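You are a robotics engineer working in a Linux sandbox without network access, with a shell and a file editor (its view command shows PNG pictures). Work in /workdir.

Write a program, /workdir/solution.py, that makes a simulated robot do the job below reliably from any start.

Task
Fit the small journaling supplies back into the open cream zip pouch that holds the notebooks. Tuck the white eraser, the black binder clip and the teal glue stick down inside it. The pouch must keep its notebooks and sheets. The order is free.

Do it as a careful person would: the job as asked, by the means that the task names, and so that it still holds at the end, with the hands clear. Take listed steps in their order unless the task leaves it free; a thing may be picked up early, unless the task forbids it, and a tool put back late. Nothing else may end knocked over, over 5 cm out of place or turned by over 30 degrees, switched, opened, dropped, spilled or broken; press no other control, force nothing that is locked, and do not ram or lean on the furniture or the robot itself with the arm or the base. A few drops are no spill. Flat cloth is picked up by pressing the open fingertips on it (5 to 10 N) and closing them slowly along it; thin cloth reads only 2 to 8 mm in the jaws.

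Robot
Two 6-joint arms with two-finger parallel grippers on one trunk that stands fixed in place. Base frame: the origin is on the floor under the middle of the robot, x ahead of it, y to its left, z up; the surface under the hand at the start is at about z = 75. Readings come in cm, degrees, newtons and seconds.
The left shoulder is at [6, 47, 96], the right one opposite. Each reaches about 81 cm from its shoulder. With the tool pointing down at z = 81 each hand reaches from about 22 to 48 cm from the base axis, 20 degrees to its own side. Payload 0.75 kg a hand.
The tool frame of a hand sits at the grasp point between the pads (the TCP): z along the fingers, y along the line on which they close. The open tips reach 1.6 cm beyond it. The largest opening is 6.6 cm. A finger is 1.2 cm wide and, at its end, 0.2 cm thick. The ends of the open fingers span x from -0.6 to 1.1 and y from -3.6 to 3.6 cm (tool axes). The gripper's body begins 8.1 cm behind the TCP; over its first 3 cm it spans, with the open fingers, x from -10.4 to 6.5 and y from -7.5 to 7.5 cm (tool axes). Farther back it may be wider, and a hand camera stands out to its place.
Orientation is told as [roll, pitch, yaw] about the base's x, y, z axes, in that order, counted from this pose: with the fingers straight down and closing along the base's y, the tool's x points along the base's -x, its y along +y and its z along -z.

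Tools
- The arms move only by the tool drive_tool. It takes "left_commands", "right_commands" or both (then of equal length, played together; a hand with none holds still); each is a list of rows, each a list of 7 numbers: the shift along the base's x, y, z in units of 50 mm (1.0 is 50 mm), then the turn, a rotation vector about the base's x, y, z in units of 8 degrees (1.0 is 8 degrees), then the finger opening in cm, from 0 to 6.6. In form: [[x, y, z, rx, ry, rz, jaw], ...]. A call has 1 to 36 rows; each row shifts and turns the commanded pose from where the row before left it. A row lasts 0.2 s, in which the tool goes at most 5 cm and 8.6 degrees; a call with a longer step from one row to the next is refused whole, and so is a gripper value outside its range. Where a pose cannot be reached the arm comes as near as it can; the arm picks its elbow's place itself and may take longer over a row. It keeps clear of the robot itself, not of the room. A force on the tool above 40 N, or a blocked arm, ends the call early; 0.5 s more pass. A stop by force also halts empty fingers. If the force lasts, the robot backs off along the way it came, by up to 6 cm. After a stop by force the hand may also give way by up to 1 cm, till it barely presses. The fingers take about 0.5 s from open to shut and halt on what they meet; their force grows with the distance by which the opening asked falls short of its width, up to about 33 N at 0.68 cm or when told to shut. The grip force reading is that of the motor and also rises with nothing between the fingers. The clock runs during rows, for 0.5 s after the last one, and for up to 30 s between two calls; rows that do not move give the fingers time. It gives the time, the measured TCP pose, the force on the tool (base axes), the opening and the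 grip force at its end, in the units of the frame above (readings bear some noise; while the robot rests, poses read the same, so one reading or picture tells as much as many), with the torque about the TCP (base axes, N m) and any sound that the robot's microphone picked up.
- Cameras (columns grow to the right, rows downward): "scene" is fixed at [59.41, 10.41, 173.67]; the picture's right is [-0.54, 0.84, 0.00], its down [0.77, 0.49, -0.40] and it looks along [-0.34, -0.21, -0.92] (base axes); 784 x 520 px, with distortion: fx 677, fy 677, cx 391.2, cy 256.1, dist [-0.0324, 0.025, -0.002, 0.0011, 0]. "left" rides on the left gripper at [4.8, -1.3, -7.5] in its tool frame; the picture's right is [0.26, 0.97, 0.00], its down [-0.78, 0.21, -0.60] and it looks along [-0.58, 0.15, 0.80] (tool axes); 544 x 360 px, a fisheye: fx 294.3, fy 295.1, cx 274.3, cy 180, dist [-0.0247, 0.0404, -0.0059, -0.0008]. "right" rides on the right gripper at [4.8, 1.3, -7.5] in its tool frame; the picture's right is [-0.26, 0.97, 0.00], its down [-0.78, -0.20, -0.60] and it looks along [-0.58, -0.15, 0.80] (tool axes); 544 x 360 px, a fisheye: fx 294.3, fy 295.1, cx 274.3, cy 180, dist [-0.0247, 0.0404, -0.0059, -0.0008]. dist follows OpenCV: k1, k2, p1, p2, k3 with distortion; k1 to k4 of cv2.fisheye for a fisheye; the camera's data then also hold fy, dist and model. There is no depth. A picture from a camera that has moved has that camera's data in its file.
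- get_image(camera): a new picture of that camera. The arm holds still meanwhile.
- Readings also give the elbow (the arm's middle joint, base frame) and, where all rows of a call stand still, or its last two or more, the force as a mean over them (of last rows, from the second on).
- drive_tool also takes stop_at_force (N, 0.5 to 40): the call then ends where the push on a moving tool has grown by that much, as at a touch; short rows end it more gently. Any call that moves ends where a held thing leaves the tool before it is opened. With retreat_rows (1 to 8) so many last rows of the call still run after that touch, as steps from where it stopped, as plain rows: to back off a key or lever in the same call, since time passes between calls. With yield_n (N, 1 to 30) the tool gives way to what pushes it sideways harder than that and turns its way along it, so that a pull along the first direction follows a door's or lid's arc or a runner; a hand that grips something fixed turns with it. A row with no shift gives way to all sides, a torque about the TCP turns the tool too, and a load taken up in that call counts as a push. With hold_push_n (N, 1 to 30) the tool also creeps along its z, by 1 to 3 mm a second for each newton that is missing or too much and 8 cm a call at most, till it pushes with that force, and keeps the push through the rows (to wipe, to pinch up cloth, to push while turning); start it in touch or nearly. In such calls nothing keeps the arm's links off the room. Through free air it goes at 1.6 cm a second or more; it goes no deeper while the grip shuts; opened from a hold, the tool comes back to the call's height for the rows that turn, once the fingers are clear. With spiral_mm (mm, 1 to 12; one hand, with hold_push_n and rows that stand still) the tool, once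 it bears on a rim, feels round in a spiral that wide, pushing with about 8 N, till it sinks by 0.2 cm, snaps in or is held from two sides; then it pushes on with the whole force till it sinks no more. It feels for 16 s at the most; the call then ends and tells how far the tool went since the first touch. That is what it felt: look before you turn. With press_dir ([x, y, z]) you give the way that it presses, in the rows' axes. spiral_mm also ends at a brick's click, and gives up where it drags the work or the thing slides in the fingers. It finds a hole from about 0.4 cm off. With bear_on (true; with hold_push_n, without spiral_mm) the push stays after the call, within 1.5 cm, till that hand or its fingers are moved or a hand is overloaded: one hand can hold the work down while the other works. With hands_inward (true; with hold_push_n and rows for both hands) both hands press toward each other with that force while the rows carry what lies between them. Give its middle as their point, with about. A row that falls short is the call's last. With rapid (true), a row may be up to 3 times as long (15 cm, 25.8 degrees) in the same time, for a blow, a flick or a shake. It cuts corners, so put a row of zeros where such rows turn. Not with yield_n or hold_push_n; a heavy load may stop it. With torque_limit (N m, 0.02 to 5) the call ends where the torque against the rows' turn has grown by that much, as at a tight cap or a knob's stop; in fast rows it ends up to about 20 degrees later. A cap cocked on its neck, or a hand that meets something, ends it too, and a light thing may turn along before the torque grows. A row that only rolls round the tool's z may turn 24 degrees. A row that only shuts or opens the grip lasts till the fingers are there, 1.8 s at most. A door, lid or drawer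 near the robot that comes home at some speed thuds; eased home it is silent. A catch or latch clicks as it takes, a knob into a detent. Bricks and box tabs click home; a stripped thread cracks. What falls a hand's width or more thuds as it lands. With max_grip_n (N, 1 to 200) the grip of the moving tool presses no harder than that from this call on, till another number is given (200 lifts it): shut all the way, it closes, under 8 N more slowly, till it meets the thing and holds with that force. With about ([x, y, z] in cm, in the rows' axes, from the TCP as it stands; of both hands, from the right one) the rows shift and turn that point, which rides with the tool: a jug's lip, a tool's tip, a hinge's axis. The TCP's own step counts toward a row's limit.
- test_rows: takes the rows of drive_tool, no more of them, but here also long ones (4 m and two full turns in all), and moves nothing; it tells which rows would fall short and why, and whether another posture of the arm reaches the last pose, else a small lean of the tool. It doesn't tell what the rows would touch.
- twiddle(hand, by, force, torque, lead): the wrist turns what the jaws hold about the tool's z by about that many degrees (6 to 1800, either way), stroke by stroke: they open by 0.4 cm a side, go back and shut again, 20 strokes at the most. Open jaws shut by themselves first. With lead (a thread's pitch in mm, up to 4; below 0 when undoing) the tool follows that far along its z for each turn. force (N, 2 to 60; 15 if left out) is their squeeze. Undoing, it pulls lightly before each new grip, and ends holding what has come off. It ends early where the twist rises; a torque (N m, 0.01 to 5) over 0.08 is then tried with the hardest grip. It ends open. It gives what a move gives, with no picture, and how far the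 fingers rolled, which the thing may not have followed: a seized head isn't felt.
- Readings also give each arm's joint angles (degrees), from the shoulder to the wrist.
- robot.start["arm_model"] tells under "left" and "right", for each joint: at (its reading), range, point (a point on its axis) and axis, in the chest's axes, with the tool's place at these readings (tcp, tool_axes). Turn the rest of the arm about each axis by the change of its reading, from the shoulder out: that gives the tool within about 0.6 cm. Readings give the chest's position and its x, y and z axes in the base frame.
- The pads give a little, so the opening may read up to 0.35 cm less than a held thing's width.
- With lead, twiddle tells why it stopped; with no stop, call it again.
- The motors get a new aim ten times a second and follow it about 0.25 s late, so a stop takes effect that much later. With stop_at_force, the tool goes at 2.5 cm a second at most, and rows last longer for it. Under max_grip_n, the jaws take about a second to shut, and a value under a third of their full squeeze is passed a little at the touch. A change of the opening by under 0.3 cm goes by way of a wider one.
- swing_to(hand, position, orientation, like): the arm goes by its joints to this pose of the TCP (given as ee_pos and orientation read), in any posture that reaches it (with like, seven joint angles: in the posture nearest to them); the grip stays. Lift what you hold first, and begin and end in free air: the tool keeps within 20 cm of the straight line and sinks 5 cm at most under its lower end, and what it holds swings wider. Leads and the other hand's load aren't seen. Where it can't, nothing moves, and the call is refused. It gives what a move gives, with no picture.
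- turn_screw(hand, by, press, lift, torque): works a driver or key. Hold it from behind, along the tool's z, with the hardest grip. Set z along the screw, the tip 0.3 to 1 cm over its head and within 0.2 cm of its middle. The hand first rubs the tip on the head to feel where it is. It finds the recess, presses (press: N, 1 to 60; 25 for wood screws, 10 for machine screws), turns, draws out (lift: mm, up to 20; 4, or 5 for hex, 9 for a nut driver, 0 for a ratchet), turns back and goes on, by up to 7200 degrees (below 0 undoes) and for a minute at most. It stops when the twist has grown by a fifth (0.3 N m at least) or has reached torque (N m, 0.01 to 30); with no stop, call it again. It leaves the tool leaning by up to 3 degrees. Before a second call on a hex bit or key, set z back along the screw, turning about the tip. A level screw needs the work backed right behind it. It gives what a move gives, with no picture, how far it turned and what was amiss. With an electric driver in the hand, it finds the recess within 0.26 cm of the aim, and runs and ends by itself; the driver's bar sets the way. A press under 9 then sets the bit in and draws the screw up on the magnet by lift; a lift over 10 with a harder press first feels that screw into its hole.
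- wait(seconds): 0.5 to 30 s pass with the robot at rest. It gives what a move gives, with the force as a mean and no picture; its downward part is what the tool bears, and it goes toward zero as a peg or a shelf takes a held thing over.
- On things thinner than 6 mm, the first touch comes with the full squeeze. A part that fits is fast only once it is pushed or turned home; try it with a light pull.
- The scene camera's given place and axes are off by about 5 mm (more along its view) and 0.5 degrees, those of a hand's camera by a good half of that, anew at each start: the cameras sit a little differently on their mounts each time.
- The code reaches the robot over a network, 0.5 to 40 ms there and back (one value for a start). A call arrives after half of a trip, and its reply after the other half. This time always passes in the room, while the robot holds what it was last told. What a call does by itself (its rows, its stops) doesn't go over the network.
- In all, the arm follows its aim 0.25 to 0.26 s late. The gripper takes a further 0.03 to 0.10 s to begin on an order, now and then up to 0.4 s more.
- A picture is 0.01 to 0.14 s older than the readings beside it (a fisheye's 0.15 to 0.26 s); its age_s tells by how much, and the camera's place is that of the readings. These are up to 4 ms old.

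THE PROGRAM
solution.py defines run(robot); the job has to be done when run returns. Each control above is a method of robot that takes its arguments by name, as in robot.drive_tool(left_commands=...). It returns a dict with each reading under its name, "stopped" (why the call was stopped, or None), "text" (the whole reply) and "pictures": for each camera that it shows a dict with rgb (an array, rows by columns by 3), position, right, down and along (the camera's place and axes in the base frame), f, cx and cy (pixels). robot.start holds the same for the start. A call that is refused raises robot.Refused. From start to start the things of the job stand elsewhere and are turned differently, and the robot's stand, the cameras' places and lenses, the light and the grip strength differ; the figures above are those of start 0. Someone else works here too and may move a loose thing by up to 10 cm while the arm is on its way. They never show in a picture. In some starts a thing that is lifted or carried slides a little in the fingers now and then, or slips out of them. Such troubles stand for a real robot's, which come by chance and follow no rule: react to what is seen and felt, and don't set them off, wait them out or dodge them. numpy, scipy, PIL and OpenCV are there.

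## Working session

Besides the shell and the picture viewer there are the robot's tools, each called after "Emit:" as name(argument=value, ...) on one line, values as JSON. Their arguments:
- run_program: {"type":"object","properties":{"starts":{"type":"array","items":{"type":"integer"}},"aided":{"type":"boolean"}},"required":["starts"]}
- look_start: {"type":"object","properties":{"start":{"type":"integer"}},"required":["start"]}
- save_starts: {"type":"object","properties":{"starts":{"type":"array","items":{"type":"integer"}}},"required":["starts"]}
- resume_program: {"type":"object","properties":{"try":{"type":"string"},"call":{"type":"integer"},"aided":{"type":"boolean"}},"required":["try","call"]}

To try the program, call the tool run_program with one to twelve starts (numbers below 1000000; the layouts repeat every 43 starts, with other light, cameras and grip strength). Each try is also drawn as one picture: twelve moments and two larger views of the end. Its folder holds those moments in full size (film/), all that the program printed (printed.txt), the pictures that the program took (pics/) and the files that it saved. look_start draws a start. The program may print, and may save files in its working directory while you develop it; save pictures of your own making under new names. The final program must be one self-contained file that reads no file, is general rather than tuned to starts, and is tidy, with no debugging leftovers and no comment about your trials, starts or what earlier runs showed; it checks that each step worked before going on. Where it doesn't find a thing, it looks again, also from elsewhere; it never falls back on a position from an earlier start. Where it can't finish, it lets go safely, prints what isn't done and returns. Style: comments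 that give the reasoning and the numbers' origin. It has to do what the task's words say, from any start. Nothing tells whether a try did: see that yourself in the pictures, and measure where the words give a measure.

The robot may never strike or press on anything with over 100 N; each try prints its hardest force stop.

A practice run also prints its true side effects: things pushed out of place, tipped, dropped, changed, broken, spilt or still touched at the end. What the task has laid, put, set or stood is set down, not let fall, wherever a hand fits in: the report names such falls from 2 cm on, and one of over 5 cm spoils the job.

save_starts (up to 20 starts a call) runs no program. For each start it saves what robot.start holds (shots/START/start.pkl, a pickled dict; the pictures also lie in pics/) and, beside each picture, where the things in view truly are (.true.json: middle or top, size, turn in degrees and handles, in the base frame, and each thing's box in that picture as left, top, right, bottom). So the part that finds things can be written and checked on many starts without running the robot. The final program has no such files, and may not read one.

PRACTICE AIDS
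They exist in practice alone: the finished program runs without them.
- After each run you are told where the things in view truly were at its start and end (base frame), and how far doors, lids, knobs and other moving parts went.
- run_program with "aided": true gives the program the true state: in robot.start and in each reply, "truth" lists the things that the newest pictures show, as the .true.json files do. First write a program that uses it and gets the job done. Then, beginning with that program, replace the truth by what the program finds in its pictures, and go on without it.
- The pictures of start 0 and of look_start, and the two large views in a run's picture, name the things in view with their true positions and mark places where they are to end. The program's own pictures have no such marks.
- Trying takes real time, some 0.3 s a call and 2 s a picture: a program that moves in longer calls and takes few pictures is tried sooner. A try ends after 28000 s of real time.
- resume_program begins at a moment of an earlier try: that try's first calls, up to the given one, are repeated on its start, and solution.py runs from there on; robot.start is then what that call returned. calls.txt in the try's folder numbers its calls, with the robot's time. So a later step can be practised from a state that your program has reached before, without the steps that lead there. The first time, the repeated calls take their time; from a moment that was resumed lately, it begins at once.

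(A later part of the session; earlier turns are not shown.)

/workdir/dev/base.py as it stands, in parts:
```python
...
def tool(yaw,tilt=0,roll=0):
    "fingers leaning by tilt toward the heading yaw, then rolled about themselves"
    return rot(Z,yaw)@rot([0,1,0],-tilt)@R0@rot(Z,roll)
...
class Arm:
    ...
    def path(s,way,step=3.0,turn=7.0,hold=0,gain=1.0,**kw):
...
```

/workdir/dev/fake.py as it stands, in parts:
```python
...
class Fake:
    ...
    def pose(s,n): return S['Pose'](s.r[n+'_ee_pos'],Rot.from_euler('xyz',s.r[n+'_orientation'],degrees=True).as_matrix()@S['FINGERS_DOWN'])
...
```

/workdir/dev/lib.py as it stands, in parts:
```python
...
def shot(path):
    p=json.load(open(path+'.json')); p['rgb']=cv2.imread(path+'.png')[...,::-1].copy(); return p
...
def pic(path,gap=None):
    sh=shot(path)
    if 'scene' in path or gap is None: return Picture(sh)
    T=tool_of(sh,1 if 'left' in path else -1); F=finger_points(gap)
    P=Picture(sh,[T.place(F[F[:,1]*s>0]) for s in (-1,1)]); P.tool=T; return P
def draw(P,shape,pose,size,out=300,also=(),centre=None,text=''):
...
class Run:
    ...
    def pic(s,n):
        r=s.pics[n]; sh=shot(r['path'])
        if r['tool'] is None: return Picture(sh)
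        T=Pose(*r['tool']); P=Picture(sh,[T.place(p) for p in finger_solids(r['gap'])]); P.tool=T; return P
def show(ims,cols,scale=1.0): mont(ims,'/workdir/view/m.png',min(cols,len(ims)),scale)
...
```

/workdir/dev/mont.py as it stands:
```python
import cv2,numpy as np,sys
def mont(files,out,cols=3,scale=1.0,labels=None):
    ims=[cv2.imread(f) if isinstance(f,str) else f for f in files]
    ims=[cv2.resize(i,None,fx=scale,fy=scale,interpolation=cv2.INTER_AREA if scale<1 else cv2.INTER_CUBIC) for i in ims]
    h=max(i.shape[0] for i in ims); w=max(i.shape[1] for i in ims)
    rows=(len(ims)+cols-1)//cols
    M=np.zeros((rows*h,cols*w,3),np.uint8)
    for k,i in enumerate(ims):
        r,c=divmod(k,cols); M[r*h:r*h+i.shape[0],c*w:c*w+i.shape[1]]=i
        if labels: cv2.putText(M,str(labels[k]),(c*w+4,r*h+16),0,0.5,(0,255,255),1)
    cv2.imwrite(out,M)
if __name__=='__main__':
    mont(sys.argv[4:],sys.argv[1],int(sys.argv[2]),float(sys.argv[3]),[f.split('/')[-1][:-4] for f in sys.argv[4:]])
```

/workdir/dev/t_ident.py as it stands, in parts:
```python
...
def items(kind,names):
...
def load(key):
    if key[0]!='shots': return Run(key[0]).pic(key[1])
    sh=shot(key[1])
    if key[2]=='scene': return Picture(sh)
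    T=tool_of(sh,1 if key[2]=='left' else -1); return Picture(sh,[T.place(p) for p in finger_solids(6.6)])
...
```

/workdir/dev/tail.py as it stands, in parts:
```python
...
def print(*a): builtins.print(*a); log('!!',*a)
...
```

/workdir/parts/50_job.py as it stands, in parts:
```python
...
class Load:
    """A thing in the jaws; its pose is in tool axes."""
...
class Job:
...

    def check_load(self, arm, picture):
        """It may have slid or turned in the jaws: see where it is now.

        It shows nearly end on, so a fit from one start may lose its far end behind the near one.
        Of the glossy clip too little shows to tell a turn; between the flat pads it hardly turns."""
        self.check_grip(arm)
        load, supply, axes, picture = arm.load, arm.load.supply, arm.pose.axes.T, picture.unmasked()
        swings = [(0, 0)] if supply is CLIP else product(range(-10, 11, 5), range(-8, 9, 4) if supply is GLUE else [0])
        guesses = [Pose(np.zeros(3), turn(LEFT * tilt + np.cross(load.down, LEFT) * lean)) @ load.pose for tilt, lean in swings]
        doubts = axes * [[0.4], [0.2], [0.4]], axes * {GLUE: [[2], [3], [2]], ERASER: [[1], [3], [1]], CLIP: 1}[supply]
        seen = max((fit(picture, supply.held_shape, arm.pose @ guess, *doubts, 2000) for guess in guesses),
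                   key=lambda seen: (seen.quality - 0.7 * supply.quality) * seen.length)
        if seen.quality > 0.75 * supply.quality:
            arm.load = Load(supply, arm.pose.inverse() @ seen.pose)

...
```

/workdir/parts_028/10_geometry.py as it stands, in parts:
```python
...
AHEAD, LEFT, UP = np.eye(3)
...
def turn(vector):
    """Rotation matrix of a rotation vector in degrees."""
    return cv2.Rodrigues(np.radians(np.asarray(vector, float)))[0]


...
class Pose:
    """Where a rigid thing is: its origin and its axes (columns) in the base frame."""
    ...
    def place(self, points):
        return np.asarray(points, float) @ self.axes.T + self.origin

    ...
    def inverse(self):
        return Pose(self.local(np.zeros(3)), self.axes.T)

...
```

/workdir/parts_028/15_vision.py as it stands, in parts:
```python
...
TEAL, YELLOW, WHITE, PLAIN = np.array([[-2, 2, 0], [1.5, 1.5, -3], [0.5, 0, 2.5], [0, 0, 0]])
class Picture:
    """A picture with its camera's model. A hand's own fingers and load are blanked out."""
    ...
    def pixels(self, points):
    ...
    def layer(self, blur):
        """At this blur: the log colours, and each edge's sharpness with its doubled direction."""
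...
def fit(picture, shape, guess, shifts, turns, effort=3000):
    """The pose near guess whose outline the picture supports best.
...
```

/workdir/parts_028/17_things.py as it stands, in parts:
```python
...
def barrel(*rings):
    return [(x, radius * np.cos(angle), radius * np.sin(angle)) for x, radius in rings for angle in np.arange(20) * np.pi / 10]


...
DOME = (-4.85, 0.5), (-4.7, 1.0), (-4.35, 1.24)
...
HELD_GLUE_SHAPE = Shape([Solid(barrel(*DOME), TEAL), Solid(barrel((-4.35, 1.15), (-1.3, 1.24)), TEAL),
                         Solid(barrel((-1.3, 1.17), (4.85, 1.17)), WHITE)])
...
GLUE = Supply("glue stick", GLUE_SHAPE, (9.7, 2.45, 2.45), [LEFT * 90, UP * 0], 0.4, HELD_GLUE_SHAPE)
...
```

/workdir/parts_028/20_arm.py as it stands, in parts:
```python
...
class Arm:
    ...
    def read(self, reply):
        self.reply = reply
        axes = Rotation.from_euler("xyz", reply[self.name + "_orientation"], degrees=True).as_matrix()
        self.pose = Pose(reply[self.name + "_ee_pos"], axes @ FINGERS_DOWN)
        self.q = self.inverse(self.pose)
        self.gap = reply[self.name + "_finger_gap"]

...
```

```bash
cd /workdir; for d in runs/026_start* runs/027_start*; do echo -n "${d#runs/} "; awk '/^== glue/{f=1} /^== (binder|eraser)/{f=0} f' $d/log.txt | grep -A9 "^tuck" | head -10 | awk '/sink/{printf "%s ", substr($2,1,1)} /believed/{sub(/.*foot/,""); gsub(/kr.*/,""); gsub(/ +/," "); printf "%s; ", $0} END{print ""}' | cut -c1-260; done; python - <<'E'
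import json,glob
f=sorted(glob.glob('/workdir/shots/*/pics/*scene*.true.json')+glob.glob('/workdir/start0/pics/*scene*.true.json'))[0]
t=json.load(open(f)); t=t if isinstance(t,list) else t.get('things',t)
for x in t:
    if any(k in x['name'] for k in ('note','card','memo','album','sheet','tab')): print({k:v for k,v in x.items() if k not in('box',)})
E
```

```text
026_start21 [-4.4 0. 89.1] | gl[-5.1 0.4 93.9] t4 [89.0, 98.8] ; [-6.2 0.1 88.2] | gl[-6.9 0.5 93. ] t4 [88.1, 98.0] ; T [-6.3 0.2 87.1] | gl[-7. 0.6 91.9] t4 [87.0, 96.9] ; [-8.1 0.2 86.4] | gl[-8.9 0.6 91.2] t4 [86.3, 96.2] ; T [-8.3 0. 85. ] | gl[-8.9 0.5 89.8] t4 [84.
026_start25 [-4.3 -0.3 88.7] | gl[-4.5 -0.1 93.2] t3 [88.3, 98.2] ; [-6.2 0.3 88.3] | gl[-6.4 0.5 92.9] t4 [88.0, 97.8] ; T [-6.2 0.2 87.2] | gl[-6.4 0.4 91.8] t3 [86.9, 96.7] ; [-8.1 0.2 86.3] | gl[-8.3 0.5 90.9] t3 [86.0, 95.8] ; F [-8.1 0.2 86.1] | gl[-8.3 0.4 90.7] t3
026_start29 [-3.6 1.3 87.5] | gl[-3.7 2. 92.7] t6 [87.7, 97.7] ; [-6.2 0.2 88.3] | gl[-6.5 0.9 93.5] t6 [88.5, 98.5] ; T [-6.3 0.2 87.3] | gl[-6.6 0.9 92.5] t6 [87.5, 97.5] ; [-8.2 0.2 86.4] | gl[-8.6 1.1 91.7] t6 [86.7, 96.7] ; T [-8.3 0.2 85.3] | gl[-8.7 1. 90.6] t6 [85
026_start30 [-3.8 0.2 87.8] | gl[-3.5 0.4 92.4] t3 [87.5, 97.4] ; [-6.2 0.2 88.3] | gl[-5.8 0.4 93. ] t3 [88.0, 97.9] ; T [-6.3 0. 87.1] | gl[-6. 0.2 91.9] t3 [86.9, 96.8] ; [-8.3 0.2 86.5] | gl[-7.9 0.3 91.2] t4 [86.2, 96.1] ; F [-8.4 0.1 86. ] | gl[-8. 0.3 90.7] t3 [85.
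026_start32 [-4.8 1. 88.8] | gl[-5.3 0.9 93.4] t3 [88.5, 98.3] ; [-6.2 0.1 88.3] | gl[-6.5 -0.1 92.9] t2 [88.0, 97.8] ; T [-6.1 0.3 87.5] | gl[-6.4 -0.1 92. ] t3 [87.1, 96.9] ; [-8.3 0.1 86.4] | gl[-8.5 -0.2 90.9] t2 [86.0, 95.8] ; T [-8.5 -0. 85.1] | gl[-8.7 -0.4 89.5] t
026_start33 [-4.5 0.1 88.6] | gl[-5.2 0. 93.5] t4 [88.5, 98.4] ; [-6.4 0.4 88.3] | gl[-7.1 0.4 93.1] t4 [88.2, 98.0] ; T [-6.1 0.1 87. ] | gl[-6.9 -0. 91.8] t4 [86.9, 96.7] ; [-8.2 0.1 86.3] | gl[-8.9 0. 91.1] t4 [86.2, 96.0] ; T [-8.3 -0.1 84.5] | gl[-9. -0.1 89.2] t2 [8
026_start36 [-5.1 0.4 88.7] | gl[-4.8 0.6 93.2] t4 [88.3, 98.2] ; [-6.3 0.2 88.2] | gl[-6. 0.5 92.8] t5 [87.8, 97.7] ; T [-6.2 0.1 87.4] | gl[-5.9 0.4 91.9] t4 [87.0, 96.9] ; [-8.2 0.3 86.4] | gl[-8. 0.6 91. ] t4 [86.0, 95.9] ; F [-8.2 0.2 86.2] | gl[-8. 0.6 90.8] t4 [85.
026_start38 [-5.1 0.3 87.9] | gl[-5.5 0.4 92.7] t1 [87.9, 97.6] ; [-6.2 0.1 88.2] | gl[-6.6 0.1 93. ] t1 [88.2, 97.9] ; T [-6.3 0.3 87.3] | gl[-6.7 0.3 92.2] t1 [87.3, 97.1] ; [-8.1 0.2 86.4] | gl[-8.5 0.2 91.3] t1 [86.4, 96.2] ; T [-8.5 0.2 84.9] | gl[-8.9 0.1 89.7] t0 [
027_start34 [-4.5 0.5 88.6] | gl[-4.7 0.8 93.4] t3 [88.5, 98.3] ; [-6.3 0.1 88.1] | gl[-6.5 0.3 92.9] t3 [88.0, 97.9] ; T [-6.3 0.1 87.2] | gl[-6.4 0.4 92. ] t3 [87.1, 96.9] ; [-8.2 0.2 86.4] | gl[-8.3 0.5 91.1] t3 [86.2, 96.0] ; F [-8.2 0.2 86. ] | gl[-8.3 0.5 90.7] t3 [
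027_start37 [-5. 0.5 87.6] | gl[-4.4 0.6 92. ] t4 [87.1, 97.0] ; [-6.3 0.1 88.2] | gl[-5.7 0.3 92.6] t4 [87.7, 97.6] ; T [-6.2 0.2 87.4] | gl[-5.6 0.4 91.8] t4 [86.9, 96.8] ; [-8.2 0.2 86.4] | gl[-7.5 0.4 90.9] t4 [86.0, 95.8] ; F [-8.1 0.3 86.3] | gl[-7.5 0.4 90.8] t4 [8
027_start39 [-4.8 0.1 87.8] | gl[-4.7 0.2 92.3] t3 [87.3, 97.2] ; [-6.3 0.1 88.2] | gl[-6.2 0.2 92.7] t3 [87.8, 97.7] ; T [-6.4 -0. 87.4] | gl[-6.4 0.2 91.9] t3 [87.0, 96.8] ; [-8.3 0.2 86.4] | gl[-8.1 0.3 90.8] t3 [85.9, 95.8] ; F [-8.4 0.2 86.3] | gl[-8.2 0.4 90.7] t2 [
027_start40 [-4. 0.1 89.1] | gl[-4.6 1. 93.6] t9 [88.6, 98.6] ; [-6.3 0.2 88.2] | gl[-6.8 1.3 92.7] t9 [87.7, 97.7] ; T [-6.4 0.2 87.2] | gl[-6.9 1.3 91.7] t8 [86.7, 96.7] ; [-8.2 0.2 86.4] | gl[-8.8 1.4 91. ] t9 [86.0, 96.0] ; T [-8.4 0.1 85.1] | gl[-9. 1.3 89.7] t9 [84.
027_start44 [-4.3 0.3 89. ] | gl[-5.2 0.6 93.9] t5 [88.9, 98.8] ; [-6.3 0.1 88.2] | gl[-7.2 0.4 93.1] t4 [88.2, 98.1] ; T [-6.2 0.3 87.2] | gl[-7.1 0.6 92.2] t4 [87.2, 97.1] ; [-8.3 0.2 86.4] | gl[-9.3 0.6 91.3] t4 [86.3, 96.2] ; T [-8.4 0.1 84.8] | gl[-9.3 0.5 89.7] t4 [
027_start48 [-4.7 0.7 89.9] | gl[-5.4 1.1 94.8] t1 [89.9, 99.7] ; [-6.4 0.2 88.2] | gl[-7.1 0.5 93.1] t1 [88.2, 98.0] ; T [-6.3 0.4 87.4] | gl[-7.2 0.7 92.2] t0 [87.4, 97.1] ; [-8.3 0.2 86.6] | gl[-9. 0.4 91.4] t1 [86.5, 96.2] ; T [-8.4 0.1 85. ] | gl[-9.1 0.3 89.8] t1 [8
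027_start69 [-4.5 0.2 88.4] | gl[-4.8 0.3 93. ] t3 [88.1, 97.9] ; [-6.2 0.2 88.3] | gl[-6.6 0.3 93. ] t3 [88.0, 97.9] ; T [-6.4 -0. 87.1] | gl[-6.8 0. 91.6] t3 [86.7, 96.6] ; [-8.1 0.2 86.4] | gl[-8.6 0.3 91. ] t3 [86.1, 95.9] ; T [-8.4 0.7 84.5] | gl[-8.8 0.5 89.1] t2 [8
027_start71 [-4.4 0.7 89.2] | gl[-4.3 0.4 93.6] t3 [88.7, 98.5] ; [-6.4 0.4 88.2] | gl[-6.4 0.1 92.7] t2 [87.8, 97.6] ; T [-6.2 0.1 87.1] | gl[-6.1 -0.3 91.6] t3 [86.7, 96.5] ; [-8.3 0.2 86.4] | gl[-8.2 -0.4 90.9] t2 [86.0, 95.9] ; F [-8.2 0. 86.2] | gl[-8.1 -0.6 90.7] t2
{'name': 'sticker sheet', 'centre': [56.3, -18.0, 80.7], 'corners': [[62.1, -18.5, 86.2], [50.6, -17.0, 86.2], [50.5, -17.3, 75.1], [62.0, -18.9, 75.1]], 'top_z': 86.2, 'own_corners': [[50.5, -17.3, 75.1], [62.0, -18.9, 75.1], [62.1, -18.5, 86.2], [50.6, -17.0, 86.2]], 'lies_open': 0.1}
{'name': 'sticker sheet', 'centre': [56.3, -17.8, 80.5], 'corners': [[62.4, -18.5, 85.9], [50.3, -16.9, 85.9], [50.2, -17.1, 75.1], [62.3, -18.7, 75.1]], 'top_z': 85.9, 'own_corners': [[50.2, -17.1, 75.1], [62.3, -18.7, 75.1], [62.4, -18.5, 85.9], [50.3, -16.9, 85.9]], 'lies_open': 0.1}
{'name': 'kraft card', 'centre': [56.6, -18.2, 80.7], 'corners': [[61.1, -18.5, 86.3], [52.2, -17.4, 86.3], [52.2, -17.8, 75.1], [61.1, -18.9, 75.1]], 'top_z': 86.3, 'own_corners': [[52.2, -17.8, 75.1], [61.1, -18.9, 75.1], [61.1, -18.5, 86.3], [52.2, -17.4, 86.3]], 'lies_open': 0.12}
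{'name': 'grey notebook', 'centre': [57.0, -17.0, 80.2], 'size': [10.3, 14.4, 1.5], 'yaw': 83.0, 'tilt': 91, 'foot_top_z': [75.1, 85.4]}
{'name': 'grey notebook cover', 'centre': [57.1, -16.2, 80.3], 'handles': [[57.2, -16.1, 85.2]], 'moves': 'turns', 'axis': [-0.99, 0.13, 0.0], 'pivot': [57.1, -16.2, 75.2], 'now': -0.0, 'shut_open': [0.0, 180.0]}
{'name': 'yellow notebook cover', 'centre': [57.8, -14.9, 80.7], 'handles': [[57.8, -14.9, 85.7]], 'moves': 'turns', 'axis': [-0.99, 0.13, 0.0], 'pivot': [57.8, -15.0, 75.4], 'now': 0.0, 'shut_open': [0.0, 180.0]}
{'name': 'yellow notebook', 'centre': [57.7, -15.6, 80.8], 'size': [11.4, 15.6, 1.0], 'yaw': 82.0, 'tilt': 90, 'foot_top_z': [75.1, 86.5]}
{'name': 'white memo book', 'centre': [57.9, -14.0, 80.3], 'size': [10.4, 14.6, 1.1], 'yaw': -90.0, 'tilt': 90, 'foot_top_z': [75.1, 85.5]}
{'name': 'white memo book cover', 'centre': [58.0, -13.3, 80.4], 'handles': [[58.0, -13.4, 85.3]], 'moves': 'turns', 'axis': [-0.99, 0.14, 0.0], 'pivot': [58.0, -13.3, 75.2], 'now': -0.0, 'shut_open': [0.0, 180.0]}
{'name': 'black sticker album cover', 'centre': [57.9, -12.8, 80.0], 'handles': [[57.9, -12.9, 84.5]], 'moves': 'turns', 'axis': [-0.99, 0.13, 0.0], 'pivot': [57.9, -12.8, 75.2], 'now': -0.0, 'shut_open': [0.0, 180.0]}
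{'name': 'black sticker album', 'centre': [57.9, -13.1, 79.9], 'size': [9.6, 12.8, 0.3], 'yaw': -97.0, 'tilt': 89, 'foot_top_z': [75.1, 84.7]}
```

```bash
cd /workdir; awk '/^== eraser/{exit} 1' runs/028_start127/log.txt | grep -v "cand\|hop" | cut -c1-130; grep -h -A12 "taken gap 2\.[0-9]* foot\[-[5-7]" runs/028_*/log.txt | grep "taken\|check_load" | awk '/taken/{printf "\n"} {printf "%s |", $0}' | sed 's/  */ /g; s/check_load//g' | cut -c1-200
```

```text
== glue stick t=0
  003_scene sharpened er q0.42 r-0.28 v1.00 d[1. 1. 0.] w[ 0.  0. -0.]
  003_scene sharpened bi q0.40 r0.75 v1.00 d[ 1.7 -0.3 -0. ] w[ 0.  0. -7.]
  003_scene sharpened gl q0.53 r0.30 v1.00 d[-0.   0.1  0.5] w[ 0. -0. -0.]
  located [23.6 27.5 79.8] 0
take left hd110 tilt50 open6.6 cost0.0 comfort35 q[ 56.  31. 107. -11.  92.  -9.]
  012_left take gl q0.71 r0.73 v1.00 d[-1.  -0.3 -0.3] w[ 1.  2. -2.]
  014_left take gl q0.74 r0.77 v1.00 d[-0.   0.1  0.1] w[-2.  0. -0.]
  016_left take gl q0.75 r0.73 v1.00 d[0.  0.  0.2] w[-0. -0.  0.]
  taken gap 2.21 foot[-6.7  0.   5.4] tilt50
  022_left sight_pouch ca q0.65 r0.00 v0.78 d[1.6 0.2 1.2] w[ 1. -0. -1.]
  024_left sight_pouch ca q0.61 r0.00 v1.00 d[-0.3  0.3  0.2] w[ 0. -1. -1.]
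  026_left check_load foot[-5.7  1.2  6.4] tilt42 lean10
  030_left sight_pouch ca q0.62 r0.00 v0.64 d[0.1 0.3 0.4] w[ 0. -0. -1.]
  032_left sight_pouch ca q0.55 r0.00 v0.89 d[ 0.1 -0.4  0.2] w[ 1. -1.  1.]
  034_left check_load foot[-4.5  2.1  7.1] tilt32 lean15
  034_left sight_pouch ca q0.64 r0.00 v0.47 d[0.2 0.4 0. ] w[-0.  0. -1.]
tuck left q[  20.  -27.  142.  -41.   34. -133.] tilt32 foot[-4.5  2.1  7.1]
   believed centre[-4.6 -1.1 93.5] foot[-4.2 -1.9 88.8] |  
   believed centre[-6.6  1.1 93. ] foot[-6.2  0.2 88.2] |  
   sink True
   believed centre[-6.7  0.8 91.7] foot[-6.3  0.  86.9] |  
   believed centre[-8.7  1.1 91.2] foot[-8.3  0.2 86.5] |  
   sink True
   believed centre[-8.9  1.6 89.2] foot[-8.6  1.1 84.4] |  
   sink True
   believed centre[-8.1  1.3 84.4] foot[-7.7  0.4 79.6] |  
   gone True 1.28
  073_scene find_pouch ca q0.55 r0.00 v1.00 d[ 0.1 -0.   0. ] w[-0.  0.  0.]
!! glue stick: its cap does not show in the pouch
== glue stick t=106.3
  074_scene find_pouch ca q0.55 r0.00 v1.00 d[-0.  0.  0.] w[-0. -0. -0.]
  074_scene sharpened gl q0.54 r0.26 v1.00 d[1.4 0.3 0. ] w[0. 0. 1.]
  located [26.3 48.9 76.2] -49
  plan_move True 1.2 s
take left hd-139 tilt12 open6.2 cost14.8 comfort20 q[-16.  10. 146.   9.  34. 107.]
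  084_left take gl q0.50 r0.00 v0.81 d[-1.2  1.3  1.3] w[-1. -1.  1.]
  086_left take gl q0.51 r0.00 v0.77 d[-0.2  0.2 -0.1] w[-0. -1.  0.]
  088_left take gl q0.50 r0.00 v0.77 d[-0.1  0.  -0.1] w[-0.  1.  0.]
   sink True
  taken gap 2.36 foot[ 7.2 -0.   0.1] tilt-90
set_down [36.  8. 77.]
   sink False
== glue stick t=169.7
  110_scene find_pouch ca q0.56 r0.00 v1.00 d[-0.  -0.1 -0. ] w[-0. -0.  0.]
  110_scene sharpened gl q0.33 r0.00 v1.00 d[0.7 0.5 0. ] w[0. 0. 0.]
  located [33.8  4.3 76.2] -109
take left hd-109 tilt38 open6.3 cost0.0 comfort35 q[  40.   39.  101.   59.   42. -116.]
  117_left take gl q0.69 r0.48 v1.00 d[-0.6  0.6  0.9] w[-1. -1. -0.]
  119_left take gl q0.68 r0.31 v1.00 d[ 0.1  0.  -0.1] w[ 0. -1. -0.]
  121_left take gl q0.67 r0.14 v1.00 d[ 0.1  0.  -0.1] w[-1. -0. -0.]
   sink True
  taken gap 2.32 foot[-6.8 -0.   5.7] tilt52
  133_left sight_pouch ca q0.62 r0.00 v0.71 d[ 1.7 -0.   0.9] w[ 0.  1. -0.]
  135_left sight_pouch ca q0.62 r0.00 v1.00 d[-0.2  0.3  0.2] w[ 0. -1. -1.]
  137_left check_load foot[-5.8 -0.2  6.7] tilt46 lean1
  137_left sight_pouch ca q0.44 r0.00 v0.29 d[-0.2 -0.  -0.1] w[-0.  1.  1.]
tuck left q[-18. -26. 145.  65.  37.  89.] tilt46 foot[-5.8 -0.2  6.7]
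   believed centre[-3.3 -0.2 93.8] foot[-3.1 -0.7 88.9] |  
   believed centre[-6.6  0.7 92.9] foot[-6.5  0.1 88.1] |  
   sink True
   believed centre[-6.3  0.7 91.7] foot[-6.1  0.2 86.9] |  
   believed centre[-8.4  0.8 91.1] foot[-8.2  0.2 86.3] |  
   sink False
   believed centre[-8.4  0.7 90.9] foot[-8.4  0.2 86.1] |  
   believed centre[-8.7  0.7 91.3] foot[-8.6  0.2 86.5] |  
   believed centre[-8.8  0.8 91.4] foot[-8.6  0.3 86.6] |  
   sink True
   believed centre[-9.   1.1 89.3] foot[-9.2  0.7 84.5] |  
   sink True
   believed centre[-8.1  0.9 84.3] foot[-7.9  0.3 79.5] |  
   gone True 1.42
  185_scene find_pouch ca q0.50 r0.00 v1.00 d[ 0.2 -0.1 -0. ] w[-0.  0. -0.]

 taken gap 2.14 foot[-6.8 -0. 5.4] tilt50 | 040_left  foot[-6.7 0.4 5.5] tilt50 lean-0 |
 taken gap 2.11 foot[-7.2 0. 4.6] tilt58 |
 taken gap 2.38 foot[-6.7 -0. 5.9] tilt53 | 063_left  foot[-6.5 -0.2 6.1] tilt53 lean0 |
 taken gap 2.18 foot[-7. -0. 5.6] tilt50 | 024_right  foot[-7. -0.3 5.6] tilt50 lean-2 |
 taken gap 2.26 foot[-7.2 -0. 4.6] tilt58 | 026_right  foot[-7.2 -0.3 4.6] tilt58 lean-1 |
 taken gap 2.45 foot[-6.8 0. 5.9] tilt53 | 133_right  foot[-6.6 -1.5 5.8] tilt52 lean-9 | 142_right  foot[-6.6 -1.5 5.9] tilt52 lean-9 |
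 taken gap 2.36 foot[-5.5 -0. 4. ] tilt61 |
 taken gap 2.32 foot[-6.6 0. 5.7] tilt50 | 023_left  foot[-6.6 0.1 5.6] tilt50 lean0 |
 taken gap 2.21 foot[-6.7 0. 5.4] tilt50 | 026_left  foot[-5.7 1.2 6.4] tilt42 lean10 | 034_left  foot[-4.5 2.1 7.1] tilt32 lean15 |
 taken gap 2.32 foot[-6.8 -0. 5.7] tilt52 | 137_left  foot[-5.8 -0.2 6.7] tilt46 lean1 |
 taken gap 2.33 foot[-6.5 0. 5.7] tilt50 | 024_left  foot[-6.4 0.1 5.8] tilt50 lean1 |
 taken gap 2.07 foot[-7.5 0. 4.4] tilt59 | 031_right  foot[-7.5 0.3 4.3] tilt59 lean0 |
 taken gap 2.16 foot[-6.7 -0. 5.4] tilt50 | 023_left  foot[-6.9 0.1 5.3] tilt50 lean2 |
 taken gap 2.12 foot[-7.4 -0. 4.4] tilt58 | 024_left  foot[-7.6 0.2 4.5] tilt58 lean-1 |
 taken gap 2.26 foot[-6.7 -0. 5.5] tilt50 | 024_left  foot[-6.5 0.1 5.6] tilt49 lean-0 |
```

```bash
cd /workdir; cat > /tmp/v.py <<'E'
import sys; sys.path.insert(0,'/workdir/dev')
exec(open('/workdir/dev/lib.py').read())
ims=[]
for n,ks in [('028_start127',['022_left','024_left','026_left','034_left','133_left','137_left']),('028_start90',['023_left']),('028_start98',['024_left'])]:
    r=Run(n)
    for k in ks:
        if k not in r.pics: print('no',n,k); continue
        P=r.pic(k); L=P.tool@Pose(*r.pics[k]['load'][1])
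        fs=[f for f in r.fits if f['pic']==k and f['name']=='glue stick']
        best=max(fs,key=lambda f:f['q']) if fs else None
        ims.append(draw(P,HELD_GLUE_SHAPE,L,6,380,also=[Pose(*best['pose'])] if best else [],centre=L.place([-3,0,0]),text=n[4:]+k+(f" q{best['q']:.2f}" if best else '')))
show(ims,4,1)
E
python /tmp/v.py
```

```text
(no output)
```

View /workdir/view/m.png

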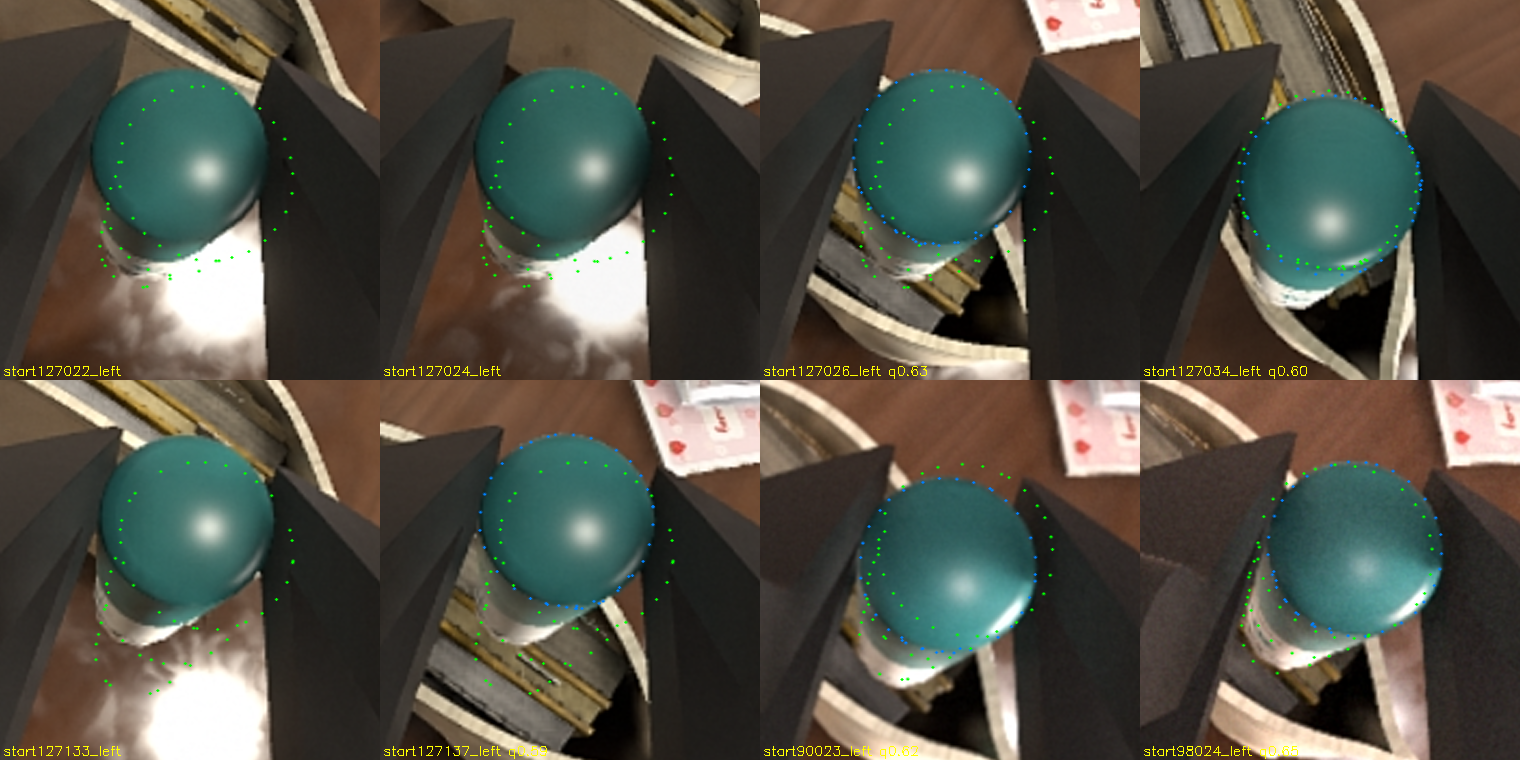

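```bash
cd /workdir; cat dev/t_load3.py; cat dev/t_err.py; ls runs | sed 's/_start.*//' | sort | uniq -c | tail -12
```

```text
exec(open('/workdir/dev/t_load.py').read().split("if __name__")[0])
from multiprocessing import Pool
cv2.setNumThreads(1)
def job(a):
    name,k0,k=a; run=Run(name); r=run.pics[k0]; L=Load(GLUE,Pose(*r['load'][1]))
    P=Picture(shot(run.pics[k]['path'])); T=Pose(*run.pics[k]['tool']); ax=T.axes.T; out=[]
    for s,lean in product(range(-10,11,5),range(-8,9,4)):
        g=T@Pose(np.zeros(3),turn(LEFT*s+np.cross(L.down,LEFT)*lean))@L.pose
        seen=fit(P,GLUE.held_shape,g,ax*[[.4],[.2],[.4]],ax*[[2],[3],[2]],2000); N=Load(GLUE,T.inverse()@seen.pose)
        out.append((seen.quality,seen.length,seen.relief,N.tilt,N.lean,seen.pose.origin,seen.pose.axes))
    return name,k,L.tilt,out
if __name__=='__main__':
    jobs=[]
    for run,g in cases('gl',['021','022','024','025']):
        hov=[k for k in g if any(f['pic']==k and f['name']=='glue stick' for f in run.fits)] or g[-1:]
        jobs+=[(run.name,g[0],k) for k in hov[-2:]]
    with Pool(2) as p: R=p.map(job,jobs)
    pickle.dump(R,open('/tmp/glfits.pkl','wb'))
    for name,k,t,out in R:
        print(name[1:],k[:3],f't{t:.0f}',' | '.join(f'{q:.2f} {(q-.28)*l:.1f} r{r:.2f} t{t:.0f}/{le:.0f}' for q,l,r,t,le,_,_ in sorted(out,key=lambda o:-(o[0]-.28)*o[1])[:12:3]))
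exec(open('/workdir/dev/lib.py').read())
import os
np.set_printoptions(suppress=True,linewidth=220,precision=1,floatmode='fixed',sign=' ')
def hovers(item,pats):
  for pat in pats:
    for d in sorted(glob.glob(f'/workdir/runs/{pat}*')):
        run=Run(os.path.basename(d)); ks=list(run.pics); sp=[f for f in run.fits if f['who']=='sight_pouch']; seen=[]
        for a,f in zip(sp,sp[1:]):
            r=run.pics[f['pic']]
            if np.allclose(f['shifts'],0.7*np.eye(3)) and r['load'] and r['load'][0][:2]==item and r['load'][0] in r['truth'] and r['load'][0] in run.pics[a['pic']]['truth']:
                i=ks.index(f['pic'])
                nxt=[run.pics[k] for k in ks[i+1:i+4] if run.pics[k]['load']]
                if not nxt: continue
                sup=SUP[r['load'][0]]; key=round(r['gap'],1),r['load'][1][0].round(0).tolist()
                if len(seen)>=3: continue
                seen.append(key)
                yield run,a,f,sup,Load(sup,Pose(*nxt[0]['load'][1]))
def tpouch(run):
    t=next(r['truth']['canvas zip pouch'] for r in run.pics.values() if 'canvas zip pouch' in r['truth']); p=true_pose(t); return Pose(at_height(p.origin,RIM),p.axes)
def err(run,f,L,pose=None):
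    r=run.pics[f['pic']]; T=Pose(*r['tool']); P=pose or Pose(*f['pose'])
    return P.local(T.place(L.pose.origin))-tpouch(run).local(r['truth'][L.supply.name]['centre'])
if __name__=='__main__':
  E=[]
  for run,a,f,sup,L in hovers(sys.argv[1],sys.argv[2:]):
    e1,e2=err(run,a,L),err(run,f,L); E.append([*e1,*e2])
    print(f"{run.name[1:]:11}{f['pic']:10} look{e1} q{a['q']:.2f} hover{e2} q{f['q']:.2f} v{f['v']:.2f} foot{L.foot} t{L.tilt:.0f} true t{run.pics[f['pic']]['truth'][sup.name].get('tilt')}")
  print(np.mean(E,0),np.std(E,0))
      5 017
      2 018
      2 019
      4 020
      8 021
      8 022
      1 023
      3 024
      8 025
      8 026
      8 027
     12 028
```

```bash
cd /workdir; cat > dev/t_load4.py <<'E'
exec(open('/workdir/dev/lib.py').read())
import os
from multiprocessing import Pool
cv2.setNumThreads(1)
def cases(pats):
    for pat in pats:
        for d in sorted(glob.glob(f'/workdir/runs/{pat}*')):
            run=Run(os.path.basename(d)); first=None; n=0
            for k,r in run.pics.items():
                if 'scene' in k: continue
                if not r['load'] or r['load'][0]!='glue stick': first=None; n=0; continue
                first=first or k
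                if any(f['pic']==k and f['name']=='glue stick' for f in run.fits) and n<2: n+=1; yield run.name,first,k
def job(a):
    name,k0,k=a; run=Run(name); L=Load(GLUE,Pose(*run.pics[k0]['load'][1]))
    P=Picture(shot(run.pics[k]['path'])); T=Pose(*run.pics[k]['tool']); ax=T.axes.T; out=[]
    for s,lean in product(range(-10,11,5),range(-8,9,4)):
        g=T@Pose(np.zeros(3),turn(LEFT*s+np.cross(L.down,LEFT)*lean))@L.pose
        seen=fit(P,GLUE.held_shape,g,ax*[[.4],[.2],[.4]],ax*[[2],[3],[2]],2000); N=Load(GLUE,T.inverse()@seen.pose)
        out.append((seen.quality,seen.length,N.tilt,N.lean,seen.pose.origin,seen.pose.axes,N.foot))
    return name,k,L.tilt,L.foot,out
if __name__=='__main__':
    jobs=list(cases(['025','026','027','028'])); print(len(jobs))
    with Pool(2) as p: R=p.map(job,jobs)
    pickle.dump(R,open('/tmp/glfits.pkl','wb'))
E
time OMP_NUM_THREADS=1 python dev/t_load4.py
cat > dev/t_load5.py <<'E'
exec(open('/workdir/dev/lib.py').read())
R=pickle.load(open('/tmp/glfits.pkl','rb')); CAP=np.array(barrel(*DOME,(-1.3,1.24)))
for name,k,t0,f0,out in R:
    run=Run(name); P=Picture(shot(run.pics[k]['path'])); teal=P.layer(0.8)[0]@TEAL>0.5
    rows=[]
    for q,l,t,le,o,a,f in out:
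        m=np.zeros(teal.shape,np.uint8); cv2.fillConvexPoly(m,cv2.convexHull(np.int32(P.pixels(Pose(o,a).place(CAP))*16)),1,8,4)
        near=cv2.dilate(m,np.ones((31,31)))>0
        rows.append(((q-.28)*l,(teal&near&(m==0)).sum()/m.sum(),t,le,q))
    rows=np.array(rows); a=rows[rows[:,0].argmax()]; b=rows[rows[:,1].argmin()]; c=rows[(rows[:,0]-100*rows[:,1]*0.3).argmax()]
    print(f"{name[1:3]}_{name[9:]:4}{k[:3]} t{t0:.0f}",' | '.join(f"{r[0]:.1f} out{r[1]*100:.1f} t{r[2]:.0f}/{r[3]:.0f}" for r in (a,b,c)), '***' if abs(a[2]-t0)>4 or abs(a[3])>4 else '')
E
python dev/t_load5.py
```

```text
48
25_16  024 t50 2.7 out1.9 t50/3 | 1.9 out0.2 t56/-6 | 2.7 out1.9 t50/3 
25_20  024 t50 2.6 out1.0 t50/2 | 1.8 out0.2 t55/-5 | 2.6 out1.0 t50/2 
25_21  025 t50 2.7 out1.9 t50/2 | 1.6 out1.6 t52/-4 | 2.7 out1.9 t50/2 
25_21  047 t50 3.0 out2.2 t51/1 | 1.3 out1.5 t57/-4 | 3.0 out1.9 t51/1 
25_21  244 t51 2.4 out4.5 t38/-2 | 1.8 out0.7 t56/-4 | 1.8 out0.7 t56/-4 ***
25_23  035 t50 3.0 out0.9 t51/1 | 1.9 out0.2 t57/4 | 3.0 out0.8 t51/1 
25_23  044 t50 3.1 out1.1 t51/1 | 0.9 out0.3 t56/-6 | 3.1 out1.1 t51/1 
25_23  117 t53 2.8 out1.0 t50/-0 | 0.5 out0.0 t60/4 | 2.8 out0.8 t50/-0 
25_23  125 t53 3.2 out2.1 t50/0 | -0.2 out1.2 t61/4 | 3.2 out2.1 t50/0 
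25_24  024 t50 3.1 out1.0 t49/4 | 1.8 out0.4 t56/-6 | 3.1 out1.0 t49/4 
25_27  024 t50 2.9 out1.8 t50/1 | 1.4 out0.6 t59/3 | 2.9 out1.5 t50/1 
25_29  024 t50 2.9 out1.2 t50/-1 | 1.6 out0.8 t52/-6 | 2.9 out1.2 t50/-1 
25_29  038 t50 3.0 out1.2 t51/-1 | 1.6 out0.7 t53/-6 | 3.0 out1.1 t51/-2 
25_41  021 t50 2.6 out0.5 t50/3 | 1.9 out0.1 t59/-5 | 2.6 out0.5 t50/3 
26_21  025 t49 3.8 out2.5 t50/0 | 2.8 out1.7 t53/4 | 3.7 out2.1 t50/0 
26_25  024 t50 2.9 out0.5 t47/-0 | 1.1 out0.1 t58/-5 | 2.9 out0.5 t47/-0 
26_29  025 t58 3.1 out1.1 t59/1 | 1.4 out0.3 t63/6 | 3.1 out1.1 t59/1 
26_29  211 t58 3.1 out0.4 t58/0 | 1.4 out0.0 t64/4 | 3.1 out0.2 t58/0 
26_30  024 t58 2.8 out1.5 t57/-1 | 0.7 out0.1 t62/10 | 2.8 out1.5 t57/-1 
26_32  025 t58 3.7 out1.2 t58/-3 | 1.8 out0.2 t66/4 | 3.7 out1.1 t58/-3 
26_33  044 t50 3.2 out1.0 t50/-1 | 2.2 out0.2 t55/6 | 3.2 out1.0 t50/-1 
26_36  025 t50 2.8 out1.4 t50/1 | 1.4 out0.9 t56/-3 | 2.8 out1.4 t50/1 
26_38  051 t58 3.3 out1.0 t58/-0 | 1.3 out0.3 t61/5 | 3.3 out1.0 t58/-0 
27_34  024 t50 2.9 out1.9 t50/-1 | 1.8 out0.8 t56/-3 | 2.9 out1.4 t50/-1 
27_37  024 t58 3.4 out0.6 t59/-1 | 3.0 out0.0 t57/-0 | 3.4 out0.1 t58/-0 
27_39  032 t58 3.3 out0.9 t58/2 | 0.7 out0.0 t67/5 | 3.3 out0.9 t58/3 
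27_40  024 t50 3.0 out0.8 t51/-0 | 1.3 out0.2 t58/-4 | 3.0 out0.5 t51/-0 
27_40  037 t51 2.8 out0.4 t50/-0 | 0.8 out0.1 t59/-6 | 2.8 out0.3 t51/-0 
27_44  025 t50 3.4 out1.7 t50/0 | 2.2 out1.1 t54/5 | 3.4 out1.4 t50/-0 
27_48  026 t50 3.2 out3.2 t50/-2 | 2.0 out0.8 t56/6 | 3.1 out2.8 t49/-2 
27_69  040 t50 3.1 out2.1 t50/1 | 0.9 out0.7 t59/-1 | 3.1 out2.1 t50/1 
27_71  042 t50 2.8 out2.2 t50/1 | 0.9 out0.1 t58/5 | 2.8 out2.0 t50/1 
28_100 040 t50 2.8 out3.6 t50/-0 | 1.2 out2.3 t62/-5 | 2.8 out3.6 t50/-0 
28_103 063 t53 2.7 out1.5 t53/0 | 1.6 out0.4 t58/-6 | 2.7 out1.5 t53/0 
28_109 024 t50 3.1 out0.8 t50/-2 | 1.3 out0.2 t54/-6 | 3.1 out0.8 t50/-2 
28_115 026 t58 3.2 out1.0 t58/-1 | 2.3 out0.0 t56/1 | 3.2 out1.0 t58/-1 
28_115 133 t53 3.0 out0.6 t52/-9 | 0.2 out0.0 t64/3 | 3.0 out0.6 t52/-9 ***
28_115 142 t53 3.0 out0.4 t52/-8 | 0.0 out0.0 t60/3 | 3.0 out0.4 t52/-8 ***
28_121 023 t50 3.2 out1.6 t50/0 | 1.6 out0.9 t54/-4 | 3.2 out1.2 t50/0 
28_127 026 t50 2.4 out2.2 t42/10 | 0.9 out0.0 t57/7 | 2.3 out0.2 t49/4 ***
28_127 034 t50 2.1 out1.2 t50/3 | 1.3 out0.7 t52/-7 | 2.0 out0.9 t49/3 
28_127 137 t52 2.3 out0.3 t46/1 | 0.0 out0.1 t61/-5 | 2.3 out0.2 t45/1 ***
28_128 024 t50 3.2 out4.8 t50/1 | 1.3 out2.7 t55/-6 | 3.2 out4.6 t50/1 
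28_87  031 t59 3.6 out2.7 t59/0 | 1.6 out1.6 t66/7 | 3.6 out2.7 t59/0 
28_88  024 t59 3.0 out1.0 t59/-0 | 1.0 out0.0 t68/-2 | 3.0 out1.0 t59/-0 
28_90  023 t50 2.7 out0.9 t50/2 | 1.7 out0.6 t55/4 | 2.7 out0.9 t50/2 
28_94  024 t58 2.4 out1.5 t58/-1 | -0.3 out0.5 t65/6 | 2.4 out1.4 t58/-0 
28_98  024 t50 3.1 out0.6 t49/-0 | 1.4 out0.2 t59/-3 | 3.1 out0.6 t49/-0 
real	0m39.827s
user	1m16.811s
sys	0m0.456s
```

```bash
cd /workdir; cat > dev/t_load5.py <<'E'
exec(open('/workdir/dev/lib.py').read())
R=pickle.load(open('/tmp/glfits.pkl','rb')); ims=[]
for name,k,t0,f0,out in R:
    rows=np.array([((q-.28)*l,np.hypot(t-t0,le),t,le,q) for q,l,t,le,o,a,f in out])
    idx=[(rows[:,0]-lam*rows[:,1]).argmax() for lam in (0,0.03,0.06,0.1)]; ch=rows[idx]
    if np.ptp(ch[:,2])>1.5 or np.ptp(ch[:,3])>1.5 or ch[0,1]>4:
        run=Run(name); print(f"{name[1:3]}_{name[9:]:4}{k[:3]} t{t0:.0f}",' | '.join(f"{r[0]:.1f} t{r[2]:.0f}/{r[3]:.0f}" for r in ch), run.pics[k]['truth'].get('glue stick',{}).get('tilt'))
        P=run.pic(k); A,B=(Pose(*out[i][4:6]) for i in (idx[0],idx[2]))
        ims.append(draw(P,HELD_GLUE_SHAPE,B,6,380,also=[A],centre=B.place([-3,0,0]),text=name[1:]+k))
show(ims,4,1)
E
python dev/t_load5.py
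```

```text
25_21  244 t51 2.4 t38/-2 | 2.4 t43/6 | 2.1 t51/2 | 2.1 t51/2 9
27_37  024 t58 3.4 t59/-1 | 3.4 t59/-1 | 3.4 t58/-0 | 3.4 t58/-0 4
28_115 133 t53 3.0 t52/-9 | 3.0 t52/-9 | 3.0 t52/-9 | 3.0 t52/-9 None
28_115 142 t53 3.0 t52/-8 | 3.0 t52/-8 | 3.0 t52/-8 | 3.0 t52/-8 None
28_127 026 t50 2.4 t42/10 | 2.3 t49/4 | 2.3 t49/3 | 2.3 t49/3 None
28_127 137 t52 2.3 t46/1 | 2.3 t46/1 | 2.3 t46/1 | 2.3 t46/1 None
```

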